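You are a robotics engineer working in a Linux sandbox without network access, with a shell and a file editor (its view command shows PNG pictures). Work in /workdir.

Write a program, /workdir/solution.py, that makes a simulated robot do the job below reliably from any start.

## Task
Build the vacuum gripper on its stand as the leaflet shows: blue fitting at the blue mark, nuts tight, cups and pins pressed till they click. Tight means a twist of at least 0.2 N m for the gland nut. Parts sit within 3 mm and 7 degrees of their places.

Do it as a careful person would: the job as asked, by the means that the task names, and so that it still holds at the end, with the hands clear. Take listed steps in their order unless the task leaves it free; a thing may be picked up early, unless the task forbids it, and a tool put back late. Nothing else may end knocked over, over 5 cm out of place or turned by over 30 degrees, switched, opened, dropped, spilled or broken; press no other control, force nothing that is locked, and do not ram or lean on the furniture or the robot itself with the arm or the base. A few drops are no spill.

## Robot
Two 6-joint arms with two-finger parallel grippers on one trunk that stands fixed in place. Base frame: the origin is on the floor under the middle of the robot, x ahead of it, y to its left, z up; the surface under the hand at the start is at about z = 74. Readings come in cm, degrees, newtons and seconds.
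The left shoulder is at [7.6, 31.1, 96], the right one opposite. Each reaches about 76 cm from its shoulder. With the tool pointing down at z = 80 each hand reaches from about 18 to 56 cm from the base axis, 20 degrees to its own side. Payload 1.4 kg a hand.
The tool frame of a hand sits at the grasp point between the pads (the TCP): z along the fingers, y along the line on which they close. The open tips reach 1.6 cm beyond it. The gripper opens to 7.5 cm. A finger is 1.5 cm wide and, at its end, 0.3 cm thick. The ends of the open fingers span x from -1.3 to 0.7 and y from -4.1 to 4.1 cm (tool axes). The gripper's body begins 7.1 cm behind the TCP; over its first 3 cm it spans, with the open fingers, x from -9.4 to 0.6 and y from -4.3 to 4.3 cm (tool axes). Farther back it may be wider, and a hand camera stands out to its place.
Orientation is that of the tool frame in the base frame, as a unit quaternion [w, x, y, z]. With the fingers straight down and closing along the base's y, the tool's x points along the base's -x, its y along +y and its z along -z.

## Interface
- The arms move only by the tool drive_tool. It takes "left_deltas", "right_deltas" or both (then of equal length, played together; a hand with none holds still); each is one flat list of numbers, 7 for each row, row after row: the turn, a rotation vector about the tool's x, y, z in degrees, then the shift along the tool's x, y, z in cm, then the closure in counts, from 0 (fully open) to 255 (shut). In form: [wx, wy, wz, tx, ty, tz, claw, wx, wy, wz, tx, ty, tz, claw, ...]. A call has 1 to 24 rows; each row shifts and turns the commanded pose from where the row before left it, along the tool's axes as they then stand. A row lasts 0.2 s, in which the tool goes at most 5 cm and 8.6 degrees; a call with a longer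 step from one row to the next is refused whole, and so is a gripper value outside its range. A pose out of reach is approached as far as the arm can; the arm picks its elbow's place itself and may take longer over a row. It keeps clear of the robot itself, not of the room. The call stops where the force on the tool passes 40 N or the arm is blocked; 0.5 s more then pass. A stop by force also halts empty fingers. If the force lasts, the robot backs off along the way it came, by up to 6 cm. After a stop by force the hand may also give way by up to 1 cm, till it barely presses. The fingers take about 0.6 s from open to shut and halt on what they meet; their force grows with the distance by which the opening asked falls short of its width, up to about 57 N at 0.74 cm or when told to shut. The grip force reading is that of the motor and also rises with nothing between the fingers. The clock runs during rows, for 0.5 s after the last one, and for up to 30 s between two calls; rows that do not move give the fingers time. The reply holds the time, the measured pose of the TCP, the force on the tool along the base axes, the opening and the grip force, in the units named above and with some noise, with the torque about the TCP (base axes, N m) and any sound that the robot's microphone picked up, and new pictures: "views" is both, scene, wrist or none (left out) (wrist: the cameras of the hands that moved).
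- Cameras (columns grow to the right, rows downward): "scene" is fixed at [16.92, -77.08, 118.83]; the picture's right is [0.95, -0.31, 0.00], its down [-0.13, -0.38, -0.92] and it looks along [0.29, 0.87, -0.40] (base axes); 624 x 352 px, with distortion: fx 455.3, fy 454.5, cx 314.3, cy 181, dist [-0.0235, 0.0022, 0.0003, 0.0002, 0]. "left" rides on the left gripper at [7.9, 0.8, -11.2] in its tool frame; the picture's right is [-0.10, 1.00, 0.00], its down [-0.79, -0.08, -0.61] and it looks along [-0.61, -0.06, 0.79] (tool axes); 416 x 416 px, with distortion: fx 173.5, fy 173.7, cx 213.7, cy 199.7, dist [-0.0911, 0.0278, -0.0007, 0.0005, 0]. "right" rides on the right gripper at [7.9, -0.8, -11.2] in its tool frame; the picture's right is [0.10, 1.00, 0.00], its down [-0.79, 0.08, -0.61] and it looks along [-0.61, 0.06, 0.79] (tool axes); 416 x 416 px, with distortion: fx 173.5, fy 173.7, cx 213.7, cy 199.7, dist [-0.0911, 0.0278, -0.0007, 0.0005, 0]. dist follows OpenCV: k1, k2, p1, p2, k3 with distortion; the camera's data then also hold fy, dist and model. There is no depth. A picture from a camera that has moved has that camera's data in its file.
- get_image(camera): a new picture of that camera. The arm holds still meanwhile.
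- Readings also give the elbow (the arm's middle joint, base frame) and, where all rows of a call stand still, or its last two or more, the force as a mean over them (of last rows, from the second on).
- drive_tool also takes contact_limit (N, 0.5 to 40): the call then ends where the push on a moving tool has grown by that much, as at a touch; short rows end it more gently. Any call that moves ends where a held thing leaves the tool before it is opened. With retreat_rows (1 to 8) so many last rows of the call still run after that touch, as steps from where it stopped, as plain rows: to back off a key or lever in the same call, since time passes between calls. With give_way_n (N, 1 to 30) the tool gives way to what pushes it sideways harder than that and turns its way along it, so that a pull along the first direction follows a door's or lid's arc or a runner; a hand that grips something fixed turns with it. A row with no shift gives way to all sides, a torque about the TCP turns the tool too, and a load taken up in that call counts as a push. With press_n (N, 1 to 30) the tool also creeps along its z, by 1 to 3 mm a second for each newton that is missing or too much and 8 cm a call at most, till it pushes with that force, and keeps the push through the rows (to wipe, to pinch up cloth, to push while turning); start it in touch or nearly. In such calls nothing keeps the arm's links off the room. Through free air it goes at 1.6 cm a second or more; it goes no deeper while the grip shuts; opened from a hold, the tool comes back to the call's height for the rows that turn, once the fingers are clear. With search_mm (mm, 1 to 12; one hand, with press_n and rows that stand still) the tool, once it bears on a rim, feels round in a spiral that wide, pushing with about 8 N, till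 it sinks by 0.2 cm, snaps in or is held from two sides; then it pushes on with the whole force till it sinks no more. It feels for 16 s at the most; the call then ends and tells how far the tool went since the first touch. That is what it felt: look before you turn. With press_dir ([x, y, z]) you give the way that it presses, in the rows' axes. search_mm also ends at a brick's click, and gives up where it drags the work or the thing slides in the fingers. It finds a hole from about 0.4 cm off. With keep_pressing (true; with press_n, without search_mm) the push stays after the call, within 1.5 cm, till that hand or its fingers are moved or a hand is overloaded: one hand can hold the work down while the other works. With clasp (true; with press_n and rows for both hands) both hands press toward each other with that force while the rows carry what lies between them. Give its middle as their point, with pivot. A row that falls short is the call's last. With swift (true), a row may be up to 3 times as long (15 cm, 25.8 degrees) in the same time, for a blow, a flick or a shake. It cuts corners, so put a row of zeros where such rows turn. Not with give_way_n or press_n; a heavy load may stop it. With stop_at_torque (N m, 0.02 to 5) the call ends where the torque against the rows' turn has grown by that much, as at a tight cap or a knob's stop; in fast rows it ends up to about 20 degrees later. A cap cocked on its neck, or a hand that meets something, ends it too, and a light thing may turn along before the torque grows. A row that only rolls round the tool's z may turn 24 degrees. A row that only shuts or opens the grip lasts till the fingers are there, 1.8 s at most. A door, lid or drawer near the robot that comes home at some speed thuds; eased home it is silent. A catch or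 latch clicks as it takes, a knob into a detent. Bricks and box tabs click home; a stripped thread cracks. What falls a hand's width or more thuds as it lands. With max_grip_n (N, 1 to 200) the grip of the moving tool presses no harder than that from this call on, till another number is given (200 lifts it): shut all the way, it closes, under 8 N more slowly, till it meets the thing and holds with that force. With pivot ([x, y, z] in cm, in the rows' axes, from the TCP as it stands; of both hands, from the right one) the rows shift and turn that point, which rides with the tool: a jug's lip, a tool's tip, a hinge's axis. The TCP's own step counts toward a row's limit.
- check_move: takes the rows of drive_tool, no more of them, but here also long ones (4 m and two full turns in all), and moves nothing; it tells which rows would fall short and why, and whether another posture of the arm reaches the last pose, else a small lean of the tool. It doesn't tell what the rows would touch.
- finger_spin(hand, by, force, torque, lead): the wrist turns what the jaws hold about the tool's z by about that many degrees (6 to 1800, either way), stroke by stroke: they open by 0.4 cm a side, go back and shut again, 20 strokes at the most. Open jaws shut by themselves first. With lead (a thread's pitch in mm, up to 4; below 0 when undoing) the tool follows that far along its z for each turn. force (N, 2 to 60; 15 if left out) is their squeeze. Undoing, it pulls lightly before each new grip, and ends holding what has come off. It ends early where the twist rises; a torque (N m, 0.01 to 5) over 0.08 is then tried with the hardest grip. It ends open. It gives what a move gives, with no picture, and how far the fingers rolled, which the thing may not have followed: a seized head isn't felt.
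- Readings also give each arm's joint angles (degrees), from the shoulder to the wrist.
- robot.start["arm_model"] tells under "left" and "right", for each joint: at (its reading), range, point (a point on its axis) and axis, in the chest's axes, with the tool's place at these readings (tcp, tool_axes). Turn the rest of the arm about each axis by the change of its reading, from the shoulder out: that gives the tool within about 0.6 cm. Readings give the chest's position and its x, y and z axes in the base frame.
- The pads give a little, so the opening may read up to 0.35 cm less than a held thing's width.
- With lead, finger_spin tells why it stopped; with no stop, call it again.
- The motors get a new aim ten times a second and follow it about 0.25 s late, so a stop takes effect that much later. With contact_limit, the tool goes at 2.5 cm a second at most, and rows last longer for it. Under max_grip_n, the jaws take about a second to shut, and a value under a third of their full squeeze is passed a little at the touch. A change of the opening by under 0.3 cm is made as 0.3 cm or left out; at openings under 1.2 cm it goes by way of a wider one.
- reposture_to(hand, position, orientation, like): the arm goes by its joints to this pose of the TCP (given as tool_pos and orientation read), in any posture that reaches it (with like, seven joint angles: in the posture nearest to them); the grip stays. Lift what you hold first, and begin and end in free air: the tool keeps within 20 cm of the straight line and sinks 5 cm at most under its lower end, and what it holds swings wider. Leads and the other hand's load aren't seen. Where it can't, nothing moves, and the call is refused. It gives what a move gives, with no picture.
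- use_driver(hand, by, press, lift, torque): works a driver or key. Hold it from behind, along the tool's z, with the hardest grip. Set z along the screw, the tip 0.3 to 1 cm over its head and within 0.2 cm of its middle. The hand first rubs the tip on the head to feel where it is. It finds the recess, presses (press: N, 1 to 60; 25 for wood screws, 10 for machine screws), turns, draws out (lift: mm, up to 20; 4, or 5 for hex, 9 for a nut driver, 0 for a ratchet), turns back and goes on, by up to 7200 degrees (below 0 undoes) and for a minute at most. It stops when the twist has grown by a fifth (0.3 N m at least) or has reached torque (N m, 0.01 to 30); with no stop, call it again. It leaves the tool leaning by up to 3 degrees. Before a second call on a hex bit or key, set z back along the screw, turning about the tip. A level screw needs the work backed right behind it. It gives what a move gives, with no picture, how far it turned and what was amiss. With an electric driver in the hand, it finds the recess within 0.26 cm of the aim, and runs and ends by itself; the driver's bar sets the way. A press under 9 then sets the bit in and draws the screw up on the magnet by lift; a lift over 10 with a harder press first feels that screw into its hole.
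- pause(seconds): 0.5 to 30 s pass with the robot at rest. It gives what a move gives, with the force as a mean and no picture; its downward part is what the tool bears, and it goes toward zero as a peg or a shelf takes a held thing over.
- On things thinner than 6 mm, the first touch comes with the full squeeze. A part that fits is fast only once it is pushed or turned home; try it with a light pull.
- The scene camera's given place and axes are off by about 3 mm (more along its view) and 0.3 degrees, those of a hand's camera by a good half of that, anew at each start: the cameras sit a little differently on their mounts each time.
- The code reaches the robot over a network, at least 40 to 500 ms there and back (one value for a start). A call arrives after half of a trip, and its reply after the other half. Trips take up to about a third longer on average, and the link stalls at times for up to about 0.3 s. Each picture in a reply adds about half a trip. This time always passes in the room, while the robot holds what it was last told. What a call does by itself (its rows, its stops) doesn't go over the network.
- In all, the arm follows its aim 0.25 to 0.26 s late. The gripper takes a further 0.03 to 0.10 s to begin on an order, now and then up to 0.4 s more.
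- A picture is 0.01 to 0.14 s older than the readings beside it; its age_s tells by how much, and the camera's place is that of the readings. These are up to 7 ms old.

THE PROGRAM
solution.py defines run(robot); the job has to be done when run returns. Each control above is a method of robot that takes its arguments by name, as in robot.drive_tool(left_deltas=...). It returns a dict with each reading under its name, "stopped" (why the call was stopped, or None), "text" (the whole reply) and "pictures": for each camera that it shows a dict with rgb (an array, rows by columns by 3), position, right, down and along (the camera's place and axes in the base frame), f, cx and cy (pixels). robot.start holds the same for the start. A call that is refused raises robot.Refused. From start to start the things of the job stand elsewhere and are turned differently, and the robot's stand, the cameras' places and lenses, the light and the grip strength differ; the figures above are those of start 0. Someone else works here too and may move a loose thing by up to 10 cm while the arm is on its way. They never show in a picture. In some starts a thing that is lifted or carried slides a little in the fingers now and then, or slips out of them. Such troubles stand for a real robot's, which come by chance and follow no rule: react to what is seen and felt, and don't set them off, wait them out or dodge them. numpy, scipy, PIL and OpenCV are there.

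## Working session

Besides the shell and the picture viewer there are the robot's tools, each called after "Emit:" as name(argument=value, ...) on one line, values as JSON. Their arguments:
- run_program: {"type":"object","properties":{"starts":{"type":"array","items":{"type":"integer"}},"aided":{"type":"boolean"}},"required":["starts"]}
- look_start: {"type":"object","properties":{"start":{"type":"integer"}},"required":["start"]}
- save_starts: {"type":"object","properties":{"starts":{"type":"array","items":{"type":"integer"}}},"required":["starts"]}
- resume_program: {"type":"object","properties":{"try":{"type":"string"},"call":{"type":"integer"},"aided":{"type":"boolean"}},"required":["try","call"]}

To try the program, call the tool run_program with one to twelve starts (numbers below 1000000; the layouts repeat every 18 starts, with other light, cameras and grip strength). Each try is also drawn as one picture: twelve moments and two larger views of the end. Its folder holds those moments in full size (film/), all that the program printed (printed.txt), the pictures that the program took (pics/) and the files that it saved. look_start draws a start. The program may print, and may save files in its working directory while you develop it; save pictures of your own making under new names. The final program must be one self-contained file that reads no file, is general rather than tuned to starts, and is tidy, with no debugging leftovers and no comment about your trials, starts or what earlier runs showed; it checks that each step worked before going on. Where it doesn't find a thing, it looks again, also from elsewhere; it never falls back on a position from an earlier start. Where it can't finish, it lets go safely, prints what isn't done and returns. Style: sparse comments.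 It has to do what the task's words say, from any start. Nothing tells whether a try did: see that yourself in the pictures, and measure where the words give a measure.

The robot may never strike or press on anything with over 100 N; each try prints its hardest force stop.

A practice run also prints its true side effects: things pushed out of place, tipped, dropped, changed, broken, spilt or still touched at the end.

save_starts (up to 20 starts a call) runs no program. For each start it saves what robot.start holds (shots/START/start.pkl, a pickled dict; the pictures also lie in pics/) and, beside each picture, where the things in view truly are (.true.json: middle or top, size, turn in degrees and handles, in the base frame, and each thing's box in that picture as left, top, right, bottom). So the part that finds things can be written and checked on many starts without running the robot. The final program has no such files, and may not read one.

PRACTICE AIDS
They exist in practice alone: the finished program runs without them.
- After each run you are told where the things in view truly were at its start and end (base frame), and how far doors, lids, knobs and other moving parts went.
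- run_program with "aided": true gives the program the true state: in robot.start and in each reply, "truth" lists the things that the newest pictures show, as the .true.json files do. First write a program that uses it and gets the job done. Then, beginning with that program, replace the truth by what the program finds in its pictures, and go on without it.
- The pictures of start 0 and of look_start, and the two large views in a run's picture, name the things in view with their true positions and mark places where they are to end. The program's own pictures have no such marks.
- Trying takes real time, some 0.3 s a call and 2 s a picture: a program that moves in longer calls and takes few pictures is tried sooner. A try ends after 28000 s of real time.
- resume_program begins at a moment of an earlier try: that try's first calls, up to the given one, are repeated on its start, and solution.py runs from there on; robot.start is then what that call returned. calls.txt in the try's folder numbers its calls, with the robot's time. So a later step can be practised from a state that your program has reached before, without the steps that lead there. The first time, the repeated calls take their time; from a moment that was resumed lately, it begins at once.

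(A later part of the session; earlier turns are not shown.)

```bash
cd /workdir; ls; ls runs | tail -20; for d in runs/027_*; do echo $d; cat $d/x.txt; done
```

```text
armerr.pkl
armerr.py
armfit.py
ba.py
ba0.pkl
ba1.pkl
ba2.py
bronze.py
build.py
c.sh
cmdlog.py
colstat.py
cup2.py
cupf.py
cuppick.py
cupw.py
dev.py
devlog.py
dv.py
dv2.py
e1.py
ed.py
ends.py
errs.py
ev.sh
exp_arm.py
exp_c.py
exp_id.py
exp_survey.py
feeds.py
fing.py
fstat.py
geo.py
joint.pkl
kin.py
lay.py
lib0.py
mats.pkl
mont.py
multi.sh
o1.txt
o2.txt
old
ov.py
pecks.py
pics
raw.py
replay.py
runs
s.sh
sec.sh
shapes0.py
shots
show.py
slides.py
solution.py
src
start0
t10.py
t11.py
t2.py
t3.py
t4.py
t5.py
t6.py
t7.py
t8.py
t9.py
t_est.py
t_filt.py
t_mat.py
t_plan.py
t_s.py
t_tone.py
t_tum.py
tilts.py
tipped.py
trk.py
v
verify.py
vis.py
wr.py
x_cup.py
x_cup2.py
x_drop.py
025_start86
025_start87
026_start104
026_start73
026_start81
026_start83
026_start85
026_start88
026_start89
026_start92
026_start94
026_start96
026_start97
026_start98
027_start73
027_start77
027_start86
027_start88
027_start92
027_start94
runs/027_start73
5 30 15 1.33 9 0.90 3 0.09 -0.08 -15.71 -19.12
9 20 29 1.33 8 0.93 2 0.12 -0.15 -15.69 -19.13
5 30 43 1.39 4 0.96 1 0.13 -0.13 -15.67 -19.11
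5 15 57 1.39 4 0.82 -1 -0.02 -0.11 -15.67 -19.1
9 15 72 1.33 10 0.89 1 0.05 -0.1 -15.66 -19.11
15 25 86 1.25 14 0.85 3 0.18 -0.11 -15.65 -19.11
9 20 100 1.30 11 0.87 0 -0.09 -0.05 -15.65 -19.12
9 15 114 1.30 9 0.86 -1 0.06 -0.15 -15.6 -19.1
15 15 128 1.28 14 0.88 1 -0.05 -0.03 -15.58 -19.11
9 25 142 1.36 5 0.92 1 0.21 -0.12 -15.56 -19.1
9 15 156 1.30 10 0.86 2 -0.08 -0.13 -15.55 -19.13
9 30 171 1.33 8 0.89 -1 0.13 -0.13 -15.54 -19.1
15 20 202 1.28 10 0.88 1 -0.01 0.01 -15.52 -19.11
9 20 217 1.39 6 0.92 1 0.17 -0.09 -15.5 -19.12
5 25 232 1.39 5 0.93 1 0.12 -0.11 -15.47 -19.11
# 15 241 a cup is gone
15 20 248 1.25 14 0.81 3 0.01 -0.02 -15.43 -19.14
15 15 262 1.28 13 0.82 3 -0.04 -0.09 -15.43 -19.15
5 15 276 1.36 6 0.76 4 0.09 -0.06 -15.41 -19.14
9 20 291 1.36 5 0.94 1 0.11 -0.1 -15.37 -19.14
15 20 305 1.25 14 0.83 2 0.13 -0.03 -15.38 -19.12
5 30 322 1.42 4 0.92 1 0.17 -0.14 -15.39 -19.11
5 25 336 1.33 10 0.78 4 -0.11 -0.04 -15.35 -19.12
5 25 350 1.39 5 0.90 3 0.24 -0.13 -15.33 -19.13
9 15 364 1.33 9 0.76 5 0.17 -0.09 -15.34 -19.12
9 15 378 1.33 8 0.79 5 0.1 -0.09 -15.32 -19.13
9 25 393 1.33 8 0.88 1 -0.02 -0.07 -15.31 -19.14
9 20 407 1.33 8 0.91 1 0.02 -0.05 -15.29 -19.13
15 30 422 1.28 12 0.88 3 0.28 -0.11 -15.28 -19.12
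15 15 443 1.45 20 0.83 5 0.12 -0.09 -15.28 -19.13
15 20 458 1.25 14 0.83 0 0.06 -0.09 -15.29 -19.13
5 20 472 1.36 6 0.93 1 0.2 -0.16 -15.29 -19.13
9 30 488 1.30 10 0.83 5 0.24 -0.07 -15.28 -19.12
5 15 503 1.33 8 0.85 2 -0.02 -0.13 -15.28 -19.13
5 20 517 1.33 9 0.88 2 0.04 -0.13 -15.26 -19.13
15 15 531 1.25 14 0.85 1 -0.15 -0.17 -15.27 -19.12
9 25 547 1.39 6 0.90 1 0.09 -0.22 -15.24 -19.12
9 20 561 1.33 9 0.89 1 0.16 -0.14 -15.21 -19.13
5 20 575 1.30 9 0.88 1 0.2 0.01 -15.18 -19.15
5 15 590 1.39 5 0.82 3 0.02 -0.17 -15.17 -19.14
9 25 604 1.28 9 0.86 1 0.15 -0.11 -15.15 -19.13
9 20 618 1.28 11 0.81 2 0.15 0.03 -15.16 -19.15
runs/027_start77
5 20 16 1.38 5 0.75 8 0.17 -0.11 -0.59 -27.15
5 20 31 1.38 6 0.89 0 0.12 -0.15 -0.53 -27.13
15 30 45 1.26 13 0.88 2 -0.03 0.01 -0.54 -27.11
5 20 59 1.44 3 0.88 -1 0.12 -0.09 -0.53 -27.1
9 20 73 1.35 8 0.84 1 0.11 -0.16 -0.54 -27.08
5 15 89 1.32 6 0.92 3 0.07 -0.27 -0.53 -27.07
5 15 103 1.41 4 0.88 1 0.01 -0.13 -0.52 -27.07
5 30 117 1.38 5 0.90 -1 0.2 -0.16 -0.51 -27.06
15 20 131 1.29 13 0.82 1 0.15 -0.11 -0.5 -27.1
5 20 145 1.38 5 0.82 1 0.13 -0.12 -0.5 -27.1
15 30 160 1.26 13 0.85 2 0.07 -0.09 -0.51 -27.09
9 25 175 1.38 6 0.80 -1 0.14 -0.11 -0.51 -27.06
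9 20 190 1.38 5 0.84 1 0.11 -0.16 -0.51 -27.08
9 30 205 1.38 6 0.80 4 0.02 -0.11 -0.5 -27.06
9 20 219 1.32 10 0.81 2 0.15 -0.11 -0.5 -27.05
9 25 233 1.29 11 0.74 -1 0.18 -0.09 -0.51 -27.05
9 15 247 1.38 6 0.86 1 0.08 -0.09 -0.5 -27.06
9 20 261 1.32 8 0.84 1 -0.1 -0.15 -0.51 -27.06
9 25 276 1.29 11 0.81 4 0.05 -0.12 -0.5 -27.02
15 15 291 1.26 13 0.73 -1 0.04 -0.16 -0.52 -27.01
9 30 306 1.35 6 0.82 3 0.07 -0.02 -0.51 -27.02
5 15 322 1.35 6 0.82 1 0.15 -0.12 -0.5 -27.01
15 30 336 1.26 13 0.85 1 0.27 -0.07 -0.5 -27.0
15 15 350 1.26 14 0.82 -1 0.09 -0.12 -0.51 -26.99
9 25 364 1.26 12 0.78 1 0.1 -0.04 -0.47 -27.0
15 20 379 1.32 9 0.80 3 0.09 -0.16 -0.46 -26.99
15 15 393 1.26 14 0.87 4 0.21 -0.14 -0.48 -27.0
5 20 407 1.41 4 0.83 -1 0.19 -0.16 -0.47 -26.97
5 20 421 1.38 5 0.75 2 0.02 -0.15 -0.46 -26.99
5 20 436 1.38 5 0.84 1 0.09 -0.16 -0.45 -26.98
15 15 450 1.26 12 0.74 2 -0.05 -0.2 -0.43 -26.97
5 25 464 1.41 3 0.84 -1 0.15 -0.13 -0.42 -26.99
9 15 478 1.29 10 0.77 4 -0.09 -0.13 -0.4 -27.13
9 20 492 1.38 6 0.79 3 0.06 -0.13 -0.41 -27.13
9 15 507 1.29 10 0.84 2 -0.13 -0.11 -0.4 -27.11
5 30 523 1.35 6 0.88 -1 0.26 -0.14 -0.4 -27.1
15 15 537 1.26 13 0.81 2 0.04 -0.11 -0.41 -27.15
15 15 551 1.23 14 0.76 4 -0.12 -0.16 -0.41 -27.15
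15 25 565 1.29 14 0.78 1 -0.02 -0.12 -0.4 -27.14
5 20 581 1.35 5 0.79 -1 0.05 -0.23 -0.39 -27.15
15 20 595 1.26 14 0.72 3 0.08 -0.2 -0.39 -27.16
9 15 618 1.29 10 0.85 1 0.05 -0.18 -0.39 -27.07
runs/027_start86
15 30 15 1.27 13 0.89 2 0.07 -0.13 -13.87 -26.49
9 20 29 1.27 10 0.90 3 0.14 -0.13 -13.85 -26.47
5 15 43 1.39 6 0.87 0 -0.0 -0.16 -13.88 -26.41
9 20 57 1.31 8 0.85 -1 0.07 -0.07 -13.88 -26.41
9 25 71 1.27 10 0.89 0 0.17 -0.12 -13.89 -26.43
15 20 85 1.29 14 0.91 1 0.05 -0.18 -13.91 -26.39
5 25 99 1.35 6 0.90 1 0.12 -0.14 -13.91 -26.39
5 30 113 1.43 4 0.80 -1 0.01 -0.12 -13.91 -26.38
15 30 127 1.29 10 0.75 3 0.15 -0.13 -13.9 -26.38
5 20 161 1.39 5 0.73 1 0.1 -0.19 -13.89 -26.37
5 25 175 1.37 5 0.90 2 0.04 -0.04 -13.87 -26.36
5 20 190 1.37 5 0.82 -1 0.17 -0.08 -13.86 -26.36
9 20 205 1.31 10 0.65 53 0.03 -0.1 -13.87 -26.36
15 30 219 1.27 13 0.88 1 0.04 -0.09 -13.87 -26.37
5 20 233 1.37 5 0.86 2 -0.07 -0.19 -13.9 -26.37
5 30 247 1.37 5 0.87 -1 0.27 -0.07 -13.89 -26.35
# 15 256 a cup is gone
9 30 263 1.37 6 0.87 -1 0.07 -0.12 -13.89 -26.35
5 30 277 1.37 6 0.87 2 0.05 -0.1 -13.89 -26.33
5 20 291 1.37 6 0.84 1 -0.06 -0.09 -13.89 -26.34
15 25 305 1.25 13 0.83 -1 0.16 -0.07 -13.88 -26.34
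5 30 319 1.41 4 0.78 5 0.03 -0.02 -13.88 -26.32
9 30 333 1.29 10 0.85 1 0.1 -0.11 -13.88 -26.32
9 30 347 1.27 11 0.86 -1 0.11 -0.12 -13.89 -26.33
5 30 361 1.39 5 0.87 1 0.12 -0.04 -13.88 -26.34
15 15 375 1.27 13 0.83 1 -0.02 -0.15 -13.91 -26.33
5 20 389 1.37 5 0.84 -1 0.12 -0.14 -13.93 -26.33
5 20 403 1.43 3 0.83 1 0.22 -0.11 -13.93 -26.32
15 30 417 1.27 13 0.84 3 0.06 -0.12 -13.92 -26.34
9 30 431 1.31 8 0.85 -1 0.11 -0.11 -13.93 -26.35
15 25 445 1.27 12 0.82 2 0.12 -0.13 -13.94 -26.35
15 25 459 1.27 13 0.83 2 -0.09 -0.11 -13.93 -26.32
15 25 473 1.27 13 0.83 -1 0.09 -0.08 -13.95 -26.34
9 30 487 1.29 10 0.78 1 0.1 -0.15 -13.94 -26.35
15 20 501 1.27 12 0.82 3 0.07 -0.02 -13.98 -26.33
15 15 515 1.31 9 0.85 -1 0.13 -0.11 -13.98 -26.34
15 30 530 1.29 12 0.83 2 -0.12 -0.16 -14.0 -26.34
5 30 544 1.39 4 0.86 1 0.2 -0.12 -14.0 -26.35
9 25 558 1.39 5 0.88 -1 0.03 -0.2 -14.01 -26.35
9 15 572 1.31 9 0.83 0 0.07 -0.17 -14.03 -26.34
15 30 586 1.27 14 0.83 1 -0.03 -0.15 -14.02 -26.33
15 15 600 1.27 13 0.82 -1 -0.04 -0.12 -14.03 -26.33
runs/027_start88
9 15 15 1.32 8 0.93 1 0.09 -0.15 -12.07 -28.67
5 25 29 1.32 8 0.90 1 0.12 -0.02 -12.04 -28.66
15 30 44 1.30 10 0.74 1 0.13 -0.13 -12.01 -28.65
5 25 58 1.32 8 0.85 -1 0.12 -0.07 -11.98 -28.63
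15 25 72 1.28 13 0.68 4 0.11 -0.11 -11.96 -28.66
5 25 86 1.38 5 0.88 2 0.16 -0.14 -11.95 -28.66
5 15 100 1.44 4 0.94 1 0.11 -0.03 -11.98 -28.64
15 25 114 1.27 12 0.85 -1 0.17 -0.09 -11.96 -28.64
15 15 128 1.36 12 0.86 1 0.18 -0.21 -11.96 -28.66
15 25 142 1.26 14 0.87 1 0.1 -0.04 -11.94 -28.64
5 25 156 1.37 6 0.90 2 0.05 -0.04 -11.93 -28.65
5 20 171 1.43 4 0.92 -1 -0.11 -0.13 -11.95 -28.64
9 15 185 1.34 8 0.86 1 0.09 -0.1 -11.95 -28.65
15 20 202 1.28 13 0.94 6 0.33 -0.12 -11.99 -28.67
9 25 216 1.32 9 0.91 2 0.05 -0.04 -11.97 -28.68
9 15 230 1.34 9 0.89 -1 0.06 -0.07 -12.01 -28.66
15 15 246 1.27 12 0.85 2 0.19 -0.14 -12.03 -28.68
9 20 263 1.32 10 0.86 2 0.15 -0.08 -12.05 -28.69
15 30 277 1.30 10 0.88 1 0.17 -0.11 -12.04 -28.7
5 25 291 1.38 5 0.91 -1 0.24 -0.05 -12.05 -28.7
9 30 306 1.33 8 0.87 1 -0.02 -0.08 -12.07 -28.68
9 30 323 1.30 10 0.86 2 0.0 -0.17 -12.05 -28.68
15 30 337 1.27 13 0.48 1 0.02 -0.13 -12.05 -28.67
5 15 351 1.44 3 0.89 -1 0.07 -0.14 -12.06 -28.66
5 25 365 1.33 8 0.82 4 0.22 -0.14 -12.06 -28.65
15 15 380 1.28 13 0.85 1 0.08 -0.09 -12.09 -28.67
5 30 394 1.44 2 0.87 2 0.08 -0.09 -12.08 -28.67
15 15 409 1.27 13 0.88 -1 0.11 -0.16 -12.12 -28.68
15 30 424 1.25 13 0.86 2 0.17 -0.13 -12.11 -28.66
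5 20 439 1.42 4 0.90 0 0.07 -0.12 -12.13 -28.66
15 30 453 1.31 11 0.70 5 0.03 -0.11 -12.1 -28.66
15 25 467 1.30 13 0.85 -1 0.07 -0.12 -12.11 -28.66
9 30 481 1.30 10 0.88 0 0.05 -0.17 -12.11 -28.63
5 25 496 1.31 9 0.84 0 0.01 -0.06 -12.11 -28.66
9 25 510 1.32 8 0.84 2 0.17 -0.04 -12.1 -28.67
5 15 524 1.40 4 0.91 -1 -0.01 -0.13 -12.12 -28.68
15 15 538 1.28 13 0.86 1 0.1 -0.01 -12.15 -28.67
5 20 552 1.38 6 0.86 2 0.04 -0.08 -12.15 -28.68
5 20 566 1.38 6 0.83 2 0.04 -0.19 -12.15 -28.69
9 15 581 1.30 10 0.86 -1 -0.02 -0.15 -12.14 -28.66
5 20 595 1.33 8 0.80 1 0.16 -0.13 -12.12 -28.68
5 15 609 1.31 8 0.84 3 -0.03 -0.19 -12.12 -28.69
runs/027_start92
9 15 15 1.32 10 0.89 1 0.1 -0.1 -9.22 -26.45
15 20 29 1.26 14 0.87 1 0.11 -0.11 -9.21 -26.43
5 25 43 1.43 3 0.92 1 0.15 -0.11 -9.16 -26.41
15 20 57 1.28 12 0.87 1 0.12 -0.07 -9.11 -26.39
9 25 71 1.26 11 0.89 0 0.06 -0.06 -9.13 -26.4
9 15 85 1.36 6 0.92 1 0.08 -0.13 -9.12 -26.4
15 15 99 1.26 14 0.83 1 0.2 -0.19 -9.09 -26.38
5 25 115 1.34 5 0.90 2 0.13 -0.03 -9.09 -26.38
9 30 145 1.34 6 0.86 0 0.2 -0.1 -9.08 -26.37
15 30 159 1.26 14 0.37 6 0.21 -0.16 -9.08 -26.38
15 30 173 1.26 13 0.47 2 0.09 -0.05 -9.07 -26.34
15 15 187 1.15 17 0.83 84 0.24 -0.11 -9.06 -26.52
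5 25 203 1.41 4 0.94 1 0.07 -0.09 -9.07 -26.64
15 30 217 1.28 12 0.43 2 0.13 -0.04 -9.06 -26.63
5 20 231 1.36 6 0.86 1 0.1 -0.1 -9.05 -26.62
# 15 240 a cup is gone
9 25 247 1.36 6 0.84 1 0.07 -0.07 -9.04 -26.61
15 25 261 1.26 15 0.87 3 0.19 -0.11 -9.04 -26.6
9 15 275 1.30 10 0.83 1 -0.04 -0.12 -9.04 -26.6
15 25 298 1.26 13 0.86 0 0.01 -0.1 -9.0 -26.59
5 15 312 1.43 4 0.91 1 0.07 -0.07 -9.03 -26.57
# 5 321 a cup is gone
9 20 329 1.32 8 0.89 1 0.01 -0.11 -9.0 -26.56
# 9 338 a cup is gone
15 20 345 1.26 13 0.81 1 0.14 -0.07 -9.0 -26.58
5 15 359 1.43 4 0.93 1 0.02 -0.03 -9.02 -26.58
5 30 373 1.39 4 0.42 1 0.17 -0.11 -9.01 -26.59
9 15 387 1.32 9 0.85 1 0.13 -0.11 -9.01 -26.58
15 20 401 1.26 14 0.86 0 0.01 -0.19 -9.01 -26.58
5 25 415 1.36 6 0.89 2 0.08 -0.16 -8.99 -26.56
15 25 429 1.24 14 0.85 1 0.05 -0.08 -8.99 -26.55
5 25 443 1.32 8 0.88 1 0.17 -0.07 -8.97 -26.52
9 30 458 1.28 10 0.06 4 0.16 -0.14 -8.97 -26.51
15 30 474 1.26 14 0.43 0 0.12 -0.08 -8.96 -26.5
15 20 488 1.28 10 0.82 1 0.1 -0.05 -8.97 -26.5
5 30 503 1.36 5 0.48 2 0.16 -0.05 -8.95 -26.5
9 15 517 1.36 6 0.82 2 0.06 -0.11 -8.96 -26.51
15 15 531 1.26 14 0.79 1 -0.02 -0.22 -8.95 -26.51
9 15 545 1.30 10 0.75 3 0.02 -0.18 -8.93 -26.49
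5 20 559 1.39 4 0.90 3 0.13 -0.03 -8.91 -26.49
9 30 573 1.26 12 0.46 1 0.08 -0.09 -8.9 -26.47
5 25 588 1.36 6 0.90 1 0.03 -0.06 -8.91 -26.46
runs/027_start94
9 15 15 1.30 8 0.88 4 0.16 -0.25 0.29 -28.71
9 20 29 1.32 9 0.87 1 0.14 -0.12 0.31 -28.71
15 25 44 1.30 12 0.87 0 0.11 -0.08 0.31 -28.69
9 25 59 1.33 8 0.88 3 0.01 -0.05 0.34 -28.7
5 30 73 1.41 4 0.91 1 0.03 -0.12 0.36 -28.66
15 15 87 1.27 11 0.95 2 -0.02 -0.2 0.39 -28.65
9 25 101 1.32 10 0.82 4 0.02 -0.03 0.37 -28.66
5 25 115 1.41 4 0.93 2 0.15 -0.1 0.36 -28.65
15 30 129 1.27 12 0.80 1 0.17 -0.16 0.39 -28.63
5 15 143 1.38 5 0.97 4 0.07 -0.12 0.38 -28.64
9 20 157 1.30 9 0.87 1 0.05 -0.21 0.38 -28.62
5 15 171 1.40 4 0.83 3 0.16 -0.02 0.4 -28.61
5 25 185 1.40 5 0.87 2 -0.02 -0.18 0.4 -28.61
15 15 199 1.26 12 0.87 2 -0.04 -0.16 0.42 -28.59
9 30 213 1.32 9 0.84 1 0.16 -0.15 0.41 -28.6
15 30 227 1.27 13 0.86 2 -0.06 -0.04 0.41 -28.6
9 25 243 1.32 8 0.86 1 0.15 -0.05 0.44 -28.61
15 30 257 1.27 12 0.76 3 0.18 -0.01 0.45 -28.6
15 20 271 1.29 13 0.80 2 -0.0 -0.11 0.45 -28.58
5 20 285 1.38 5 0.85 4 0.07 -0.23 0.46 -28.6
9 20 299 1.32 8 0.81 1 0.05 -0.19 0.47 -28.59
9 25 313 1.30 9 0.87 4 0.22 -0.18 0.45 -28.59
9 15 327 1.33 8 0.87 1 0.16 -0.02 0.43 -28.6
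15 20 341 1.27 12 0.86 4 -0.08 -0.17 0.43 -28.61
15 20 355 1.27 12 0.82 4 0.11 -0.15 0.43 -28.6
5 30 369 1.36 5 0.90 0 -0.0 -0.08 0.45 -28.58
9 20 383 1.33 10 0.86 1 -0.01 -0.08 0.44 -28.56
15 25 397 1.29 12 0.85 1 -0.0 -0.21 0.46 -28.56
9 25 411 1.30 9 0.81 3 -0.07 -0.13 0.51 -28.57
5 20 434 1.40 3 0.90 1 -0.09 -0.14 0.51 -28.56
5 15 449 1.38 5 0.87 1 -0.03 -0.17 0.49 -28.55
9 15 463 1.32 8 0.90 2 0.16 -0.16 0.5 -28.53
# 15 472 a cup is gone
9 20 479 1.29 9 0.84 3 -0.0 -0.19 0.49 -28.53
15 25 493 1.29 12 0.79 1 -0.04 -0.14 0.53 -28.57
15 15 515 1.27 12 0.82 3 0.04 -0.13 0.56 -28.69
5 30 529 1.38 5 0.83 3 -0.0 -0.07 0.61 -28.71
# 5 546 a cup is gone
# 9 548 a cup is gone
9 30 555 1.33 8 0.81 4 -0.05 -0.13 0.6 -28.75
15 25 569 1.30 12 0.82 0 -0.09 -0.12 0.62 -28.73
# 5 599 a cup slipped out of the fingers
```

```bash
cd /workdir; wc -l src/*; cat src/h_job.py
```

```text
  128 src/a_kin.py
  242 src/b_vis.py
   79 src/c_shapes.py
  252 src/d_est.py
  217 src/e_find.py
  169 src/f_arm.py
  218 src/g_plan.py
  392 src/h_job.py
 1697 total
from g_plan import *

LOOKOUTS = [(33, 28, -10, 15), (33, 8, -25, 15), (43, 12, -10, 15), (22, 12, -10, 0), (22, 30, 0, 0), (43, 32, 0, 15),
            (48, 14, 10, 25), (50, 30, -20, 25)]
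# For each part: the height of its foot when seated, how far over that it meets the rim, and how near it is fed.
SEATS = {'filter': (2.43, 0.57, 0.25), 'stem': (1.9, 1.1, 0.3), 'nut': (2.8, 4.4, 0.2), 'cup': (6.3, 0.9, 0.6), 'pin': (0.82, 1.2, 0.8)}
LEADS = {'filter': 0.04, 'nut': -0.04, 'cup': -0.08}  # how far ahead of its seat a part is aimed at first
STEPS = ([(kind, x) for kind in ('filter', 'stem') for x in PORTS] + [(kind, x) for x in PORTS for kind in ('nut', 'twist')]
         + [('cup', x) for x in PORTS] + [('pin', x) for x in PIN_HOLES])


class Job:
    def __init__(self, robot):
        self.bench = Bench(robot.start)
        self.arms = [Arm(robot, self.bench, side) for side in self.bench.tools]
        self.bar, self.fitted, self.out, self.origin = self.bench.manifold, {}, set(self.arms), None

    def use(self, arm):
        for other in self.arms:
            if other in self.out - {arm}:
                other.travel((np.array([26, 42 * other.sign, 98]), aim(10 * other.sign, 10)))
        self.out = {arm}
        return arm

    def scout(self, arm, pose):
        self.use(arm).claw = 0.0
        arm.travel(pose, look=True)
        self.bench.chart(arm.view)
        for body in self.bench.large:
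            if body in self.bench.missing:
                self.bench.acquire(arm.view, body)
        return arm.view

    def lookouts(self, places):
        return [(arm, (np.array([x, y * arm.sign, 100]), aim(heading * arm.sign, tilt)))
                for arm in self.arms for x, y, heading, tilt in places]

    def survey(self):
        for lookout in self.lookouts(LOOKOUTS[:3]):
            self.scout(*lookout)
        for body in self.bench.large:
            self.find(body)

    def examine(self, part, spot):
        """Looks closely, from several sides, at what may be a lost part."""
        guesses = []
        for i, lookout in enumerate(plan_views(self.bench, self.arms, spot, 4)):
            if part in self.bench.missing and (guesses or i < 2):
                view = self.scout(*lookout)
                fresh = [ghost for ghost in self.bench.guesses(view, part) if np.linalg.norm(ghost.p - spot) < 8]
                self.bench.recover(view, part, fresh, guesses)
                guesses += fresh

    def find(self, body):
        """Looks for a missing thing, first round the place where it was last."""
        bench, examined = self.bench, []
        if body not in bench.missing:
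            return
        near = bench.last_seen.get(body, np.array([45, 0, TABLE]))
        lookouts = sorted(self.lookouts(LOOKOUTS), key=lambda lookout: np.linalg.norm(lookout[1][0] + [8, 0, 0] - near))
        for lookout in (plan_views(bench, self.arms, np.r_[near[:2], TABLE + 1.5], 2) if body in bench.parts else []) + lookouts:
            view = self.scout(*lookout)
            guesses = bench.guesses(view, body) if body in bench.parts else []
            for ghost in sorted(guesses, key=lambda ghost: np.linalg.norm(ghost.p - near) / 30 - ghost.overlap):
                if body in bench.missing and all(np.linalg.norm(ghost.p - spot) > 4 for spot in examined):
                    examined.append(ghost.p)
                    self.examine(body, ghost.p)
            if body not in bench.missing:
                return
        raise Unfinished(f'a {body.kind} is nowhere to be seen')

    def choose(self, kind):
        """The handiest loose part of a kind."""
        parts = [part for part in self.bench.parts if part.kind == kind and part not in self.fitted.values()]
        for body in dict.fromkeys(body for part in parts for body in part.lineage()):
            with suppress(Unfinished):
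                self.find(body)
        parts = [part for part in parts if not self.bench.missing & set(part.lineage())]
        if not parts:
            raise Unfinished(f'a {kind} is nowhere to be seen')
        return min(parts, key=lambda part: (part.R[2, 2] < 0.9, part in self.bench.last_seen))

    def confirm(self, arm, body):
        """Checks in the arm's last picture that a loose thing and its tray are where they are taken to be."""
        for thing in body.lineage()[::-1]:
            loose = thing not in (self.bench.stand, *self.fitted.values())
            if loose and arm.view.fits[thing][1] > (2 if thing is body else 40):
                self.bench.refit(arm.view, thing, [0.4, 0.4, 0, 0, 0, 3])
                if max(arm.view.fits[thing][0], self.bench.agreement(arm.view, thing)) < 0.3:
                    self.bench.lose(thing)
                    raise Setback(f'a {thing.kind} is gone')

    def hold(self, arm, body):
        """Books the body as held: it lies flat against the pads, midway between them."""
        self.bench.attach(body, arm.tool)
        p, R = body.local
        axis = R[:, 2]
        grasped = p + axis * ((PAD - p) @ axis)
        if body is self.bar:
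            grasped = PAD - R[:, 1] * ((PAD - p) @ R[:, 1])
            turn = rot(np.degrees(np.cross(R[:, 1], [0, np.sign(R[1, 1]), 0])))
        else:
            turn = rot(np.degrees(np.cross(axis, unit(axis * [1, 0, 1]))))
        self.bench.place(body, arm.tool, (grasped * [1, 0, 1] + turn @ (p - grasped), turn @ R), [0] * 6)
        self.bench.loosen(body, [0.04, 0.02, 0.04, 0.7, 1.2, 0.7], (arm.tool.at(PAD), arm.tool.R))

    def misfit(self, body, pose):
        """The shift and the turn that bring a body to a pose; a round part keeps its spin, and slight turns are left out."""
        if body is self.bar:
            turn = rotvec(body.R.T @ pose[1])
            return pose[0] - body.p, body.R @ (turn * (np.abs(turn) > [2, 0.7, 0.3]))
        turn = np.degrees(np.cross(body.R[:, 2], pose[1][:, 2]))
        return pose[0] - body.p, turn * (np.linalg.norm(turn) > 2)

    def carrying(self, arm, body, pose):
        R = rot(self.misfit(body, pose)[1])
        return pose[0] + R @ (arm.tool.p - body.p), R @ arm.tool.R

    def steer(self, arm, body, pose, gain, sink=None, rows=3, **options):
        shift, turn = self.misfit(body, pose)
        shift = np.r_[shift[:2] * gain, min(shift[2], 0) if sink is None else -sink]
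        arm.creep(body.p, shift, turn * gain * (not arm.tool.bound), rows, **options)

    def reach(self, arm, body, pose, opening):
        """Brings the open hand round a body, to a pose that is asked anew after each picture."""
        if self.use(arm).tool.width > opening + 2:
            arm.grip(opening)
        arm.claw = 255 * (1 - opening / 7.5)
        arm.travel(raised(pose(), 4), look=True)
        self.confirm(arm, body)
        arm.move(raised(pose(), 1.0), 0.8, look=True)
        self.confirm(arm, body)
        for height, gain, slack in ((0.35, 0.8, 0), (0, 0.5, 0), (0, 0.5, 0.15)):
            if arm.push > 10 and (arm.tool.p - pose()[0])[2] > 0.5:
                raise Setback(f'something is in the way of a {body.kind}')
            if arm.push <= 10 and np.linalg.norm(arm.tool.p - pose()[0]) > slack:
                self.steer(arm, arm.tool, raised(pose(), height), gain)

    def take(self, arm, body, pose):
        _, width, opening = GRIPS[body.kind]
        self.reach(arm, body, pose, opening + 0.6)
        arm.grip(0, 15 if body.kind == 'cup' else 200)  # squeezed harder, a cup clings to its peg
        if not 0.62 * width < arm.tool.width < width + 0.25:
            self.bench.loosen(body, [0.3, 0.3, 0, 0, 0, 3])
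            raise Setback(f'the fingers miss a {body.kind}')
        if body.parent:
            self.bench.loosen(body.parent, [0.03, 0.03, 0, 0, 0, 0.2])
        self.hold(arm, body)
        self.origin = arm.tool.pose
        arm.lift(3.5, 0.8, look=True)
        self.check_hold(arm)
        if body.kind == 'cup':
            arm.grip(0)

    def check_hold(self, arm):
        """Allows for a slide in the fingers; tells whether the held thing is seen where it is taken to be."""
        self.bench.refit(arm.view, arm.held, [0.3, 0, 0.4, 0, 10, 0], (arm.tool.at(PAD), arm.tool.R))
        return arm.held.kind == 'stem' or arm.view.fits[arm.held][0] > 0.3

    def carry(self, arm, pose):
        self.bench.loosen(arm.held, [0.03, 0, 0.06, 0, 1, 0], (arm.tool.at(PAD), arm.tool.R))
        arm.travel(pose, look=True)
        self.check_hold(arm)

    def align(self, arm, body, rim):
        """Brings a held body to just over a rim."""
        arm.move(self.carrying(arm, body, raised(rim(), 1.2)), 0.5)
        self.steer(arm, body, raised(rim(), 0.75), 0.7, look=True)
        self.check_hold(arm)
        for height in (0.45, 0.35, 0.3, 0.3, 0.3):
            self.steer(arm, body, raised(rim(), height), 0.5)
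            if np.linalg.norm((rim()[0] - body.p)[:2]) < 0.13:
                break

    def feed(self, arm, body, seat, rim, depth, offset):
        """Lowers a held body past a rim; tells whether it got within the depth over its seat, and the way that it went."""
        target = lambda: (seat()[0] + offset + UP * rim, seat()[1])
        self.align(arm, body, target)
        arm.tool.bound, trail = True, [body.p - seat()[0]]
        for _ in range(20):
            height = trail[-1][2]
            near = height > rim - 0.2
            sink = 0.9 if 1.2 < height < rim - 1.3 else min(height + 0.15, 0.5)
            self.steer(arm, body, target() if near else seat(), 0.35 if near else 0.2, sink, 7 if near else 3)
            if arm.push > 6 or (body.p - seat()[0])[2] < depth:
                arm.look()
            trail.append(body.p - seat()[0])
            if min(np.linalg.norm((trail[-1] - centre)[:2]) for centre in (offset, 0)) > 0.4:
                break
            if trail[-1][2] < depth or arm.push > 8.5:
                return trail[-1][2] < depth + 0.13, trail
        return False, trail

    def insert(self, arm, body, seat, rim, depth, snaps=False):
        """Feeds a body in; after each miss it lifts and aims at the likeliest place that is left."""
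        offsets = np.mgrid[-0.6:0.61:0.04, -0.6:0.61:0.04, :1].reshape(3, -1).T
        across = unit(arm.tool.R[:, 1] * [1, 1, 0])
        ahead = offsets @ np.cross(across, UP) - LEADS.get(body.kind, 0)
        odds = np.exp(-0.5 * ((offsets @ across / 0.08) ** 2 + (ahead / 0.18) ** 2))
        for misses in range(12):
            entered, trail = self.feed(arm, body, seat, rim, depth, offsets[odds.argmax()] * (0.5 if body is self.bar else 1))
            if (snaps and arm.clicked) or (entered and (not snaps or self.press(arm, body, seat))):
                return
            odds *= 1 - 0.6 * np.exp(-0.5 * ((offsets[:, None] - trail)[..., :2] ** 2).sum(2).min(1) / 0.12 ** 2)
            arm.relax()
            arm.lift((seat()[0] - body.p)[2] + rim + 1.7, 0.6, look=True)
            if not self.check_hold(arm) and misses > 1:
                break
        raise Setback(f'a {body.kind} does not go in')

    def release(self, arm, body, support, opening):
        if arm.push > 6 and (body.kind, support) != ('filter', self.bar):
            arm.relax()
        self.bench.attach(body, support)
        self.bench.loosen(body, [0.05, 0.05, 0.1, 2, 2, 0])
        if support is self.bar:
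            self.bench.loosen(support, [0.03, 0.03, 0, 0.2, 0, 0.2])
        arm.open(opening)

    def mount(self):
        bar, bench = self.bar, self.bench
        self.find(bar)
        goal = raised(bench.stand.pose, BED)
        arm, grasp, lean, place, last_lean = plan_manifold(bench, self.arms, goal)
        self.take(arm, bar, lambda: bar_grasp(bar.pose, *grasp, lean))
        seat = lambda: compose(bench.stand.pose, (UP * BED, rot([last_lean, 0, 0]))) if place is goal else place
        self.carry(arm, self.carrying(arm, bar, raised(seat(), 3)))
        self.insert(arm, bar, seat, 0.73 * (place is goal), 0.15 + abs(last_lean) / 40)
        self.release(arm, bar, None, 5.0)
        if place is goal:
            bench.place(bar, bench.stand, raised(LEVEL, BED), [0.06, 0.06, 0.02, 0.3, 0.1, 0.4])
        else:
            bench.place(bar, None, place, [0.3, 0.3, 0.01, 0.03, 0.03, 2])
        arm.lift(4, look=True)
        self.confirm(arm, bar)
        if place is not goal:
            raise Setback('the manifold is not yet on the stand')
        return bar

    def press(self, arm, part, seat):
        """Pushes a held part home; tells whether it clicked."""
        for _ in range(13):
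            *aside, height = part.p - seat()[0]
            if arm.clicked or arm.push > 28 or np.linalg.norm(aside) > 0.7 or height < -0.5:
                break
            self.steer(arm, part, seat(), 0.3, 0.15, force=3)
        return arm.clicked

    def fit(self, kind, x):
        bar, bench, part = self.bar, self.bench, self.choose(kind)
        if part.R[2, 2] < 0.9:
            arm, heading, first, second = plan_tumble(bench, self.arms, part)
            self.take(arm, part, lambda: nip(waist(part), heading, first))
            self.put_aside(arm, second)
            raise Setback(f'a {kind} has fallen over')
        level, rim, depth = SEATS[kind]
        seat = lambda: compose(bar.pose, (np.array([x, 0, level]), np.eye(3)))
        arm, tilt, first, second = plan_part(bench, self.arms, part, seat()[0])
        self.take(arm, part, lambda: pinch(kind, part.p, first, tilt))
        if second is None:
            self.put_aside(arm, tilt)
            raise Setback(f'a {kind} needs another grasp')
        self.carry(arm, pinch(kind, seat()[0] + UP * (rim + (4.2 if kind == 'pin' else 2.2)), second, tilt))
        arm.heard = ''
        self.insert(arm, part, seat, rim, depth, kind in ('cup', 'pin'))
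        self.release(arm, part, bar, GRIPS[kind][2])
        bench.place(part, bar, (np.array([x, 0, 0.7 if kind == 'filter' else level]), np.eye(3)), [0.06, 0.06, 0.08, 1.5, 1.5, 0])
        arm.lift(5, 1.0, look=True)
        self.confirm(arm, part)
        if kind == 'filter' and not bench.filled(arm.view, x):
            if not any(bench.filled(self.scout(*lookout), x) for lookout in plan_views(bench, self.arms, seat()[0], 2)):
                bench.lose(part)
                raise Setback('a filter is not in its port')
        return part

    def tighten(self, x):
        nut = self.fitted['nut', x]
        arm, tilt, first, last = plan_strokes(self.bench, self.arms, nut)
        level = lambda: (nut.p - self.bar.p) @ self.bar.R[:, 2]
        grasp = lambda heading: pinch('nut', self.bar.at([x, 0, level()]), heading, tilt)
        heading = lambda: np.degrees(np.arctan2(-arm.tool.R[0, 1], arm.tool.R[1, 1]))
        arc = lambda a, b, step: np.linspace(a, b, int(abs(b - a) / step) + 2)[1:]

        def turn(angle, step, torque):
            p, R, centre = *arm.tool.pose, self.bar.at([x, 0, level()])
            arm.tool.bound = True
            sink = UP * 0.15 * (arm.push < 5)
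            stopped = arm.follow([(centre + rz(a) @ (p - centre) - sink, rz(a) @ R) for a in arc(0, -angle, step)], stop_at_torque=torque)
            return 'torque' in (stopped or '') or arm.twist > torque + 0.05

        self.reach(arm, nut, lambda: grasp(first), 4.0)
        seated, turned = level() < 2.45, 0
        for _ in range(int(2200 / (first - last)) + 6):
            arm.grip(0, 200 if seated else 40)
            if abs(arm.tool.width - GRIPS['nut'][1]) > 0.3:
                raise Setback('the fingers miss a nut')
            tight = seated and turn(min(first - last - 12, 40), 2, 0.35) and turn(12, 1.5, 0.3)
            seated = not seated and (turn(first - last, 8, 0.18) or turned > 1200)
            turned += first - heading()
            if arm.tool.width < 2.2:
                raise Setback('the fingers slip off a nut')
            arm.relax()
            arm.open(3.8)
            self.bench.loosen(self.bar, [0.03, 0.03, 0, 0.2, 0, 0.2])
            self.bench.loosen(nut, [0, 0, 0.1, 0, 0, 0])
            if tight:
                before = level()
                arm.lift(5.5, 1.0, look=True)
                if min(before, level()) > 2.6:
                    raise Setback('a nut binds before it is down')
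                return nut
            arm.follow([grasp(h) for h in arc(heading(), first, 14)], swift=True, look=True)
            self.steer(arm, arm.tool, grasp(first), 0.8)
        raise Unfinished('a nut does not get tight')

    def lower(self, arm):
        """Lowers what the hand holds until it rests, and lets go of it."""
        body, arm.tool.bound = arm.held, True
        for _ in range(40):
            gap = lowest([body, arm.tool]) - TABLE
            if arm.push < 8 and gap > 0.1:
                arm.creep(body.p, -UP * min(gap, 0.5), np.zeros(3), 3)
        self.release(arm, body, None, GRIPS[body.kind][2])
        self.bench.lose(body)
        arm.lift(4)

    def put_aside(self, arm, tilt=None):
        """Sets down what the hand holds: the manifold where it was, an upright long part in its hole, any other on the mat."""
        bench, body = self.bench, arm.held
        if body is self.bar:
            pose, socketed = raised(self.origin, 1.5), False
        else:
            pose, socketed = plan_aside(bench, self.arms, arm, np.degrees(np.arctan2(*-self.origin[1][2, ::2])) if tilt is None else tilt)
        self.carry(arm, pose)
        if not socketed:
            return self.lower(arm)
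        self.insert(arm, body, lambda: compose(bench.rack.pose, bench.homes[body]), 1.15, 0.3)
        self.release(arm, body, bench.rack, GRIPS[body.kind][2])
        bench.place(body, bench.rack, bench.homes[body], [0.05, 0.05, 0.02, 1.5, 1.5, 0])
        arm.lift(5, 1.0)

    def let_go(self):
        """Frees the hand at work and raises it."""
        for arm in self.out:
            for way in (self.put_aside, self.put_aside, self.lower):
                with suppress(Unfinished):
                    if arm.held:
                        arm.relax()
                        way(arm)
            with suppress(Unfinished):
                if arm.claw == 255 and not arm.held:
                    arm.relax()
                    arm.open(arm.tool.width + 1.2)
                arm.move(arm.aloft(arm.tool.pose))

    def persist(self, step, *arguments):
        for arm in self.arms:
            arm.setbacks = []
        for _ in range(10):
            try:
                return step(*arguments)
            except Setback as setback:
                reason = setback
                for arm in self.out:
                    arm.setbacks.append(arm.tool.q)
                self.let_go()
        raise Unfinished(reason)

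    def run(self):
        spoilt = set()
        try:
            self.persist(self.survey)
            self.fitted['manifold', 0] = self.persist(self.mount)
            for kind, x in STEPS:
                try:
                    if x not in spoilt:
                        self.fitted[kind, x] = self.persist(self.tighten, x) if kind == 'twist' else self.persist(self.fit, kind, x)
                except Unfinished as reason:
                    print(f'Gave up at {x:+.0f} cm along the manifold: {reason}.')
                    spoilt.add(x)
                    self.let_go()
        except Unfinished as reason:
            print(f'The manifold is not on the stand: {reason}.')
        self.let_go()
        with suppress(Unfinished):
            self.persist(self.use, None)
        left = [f'{kind} at {x:+.0f} cm' for kind, x in STEPS if (kind, x) not in self.fitted]
        print('Not done: ' + ', '.join(left) + '.' if left else 'The vacuum gripper is built.')


def run(robot):
    Job(robot).run()
```

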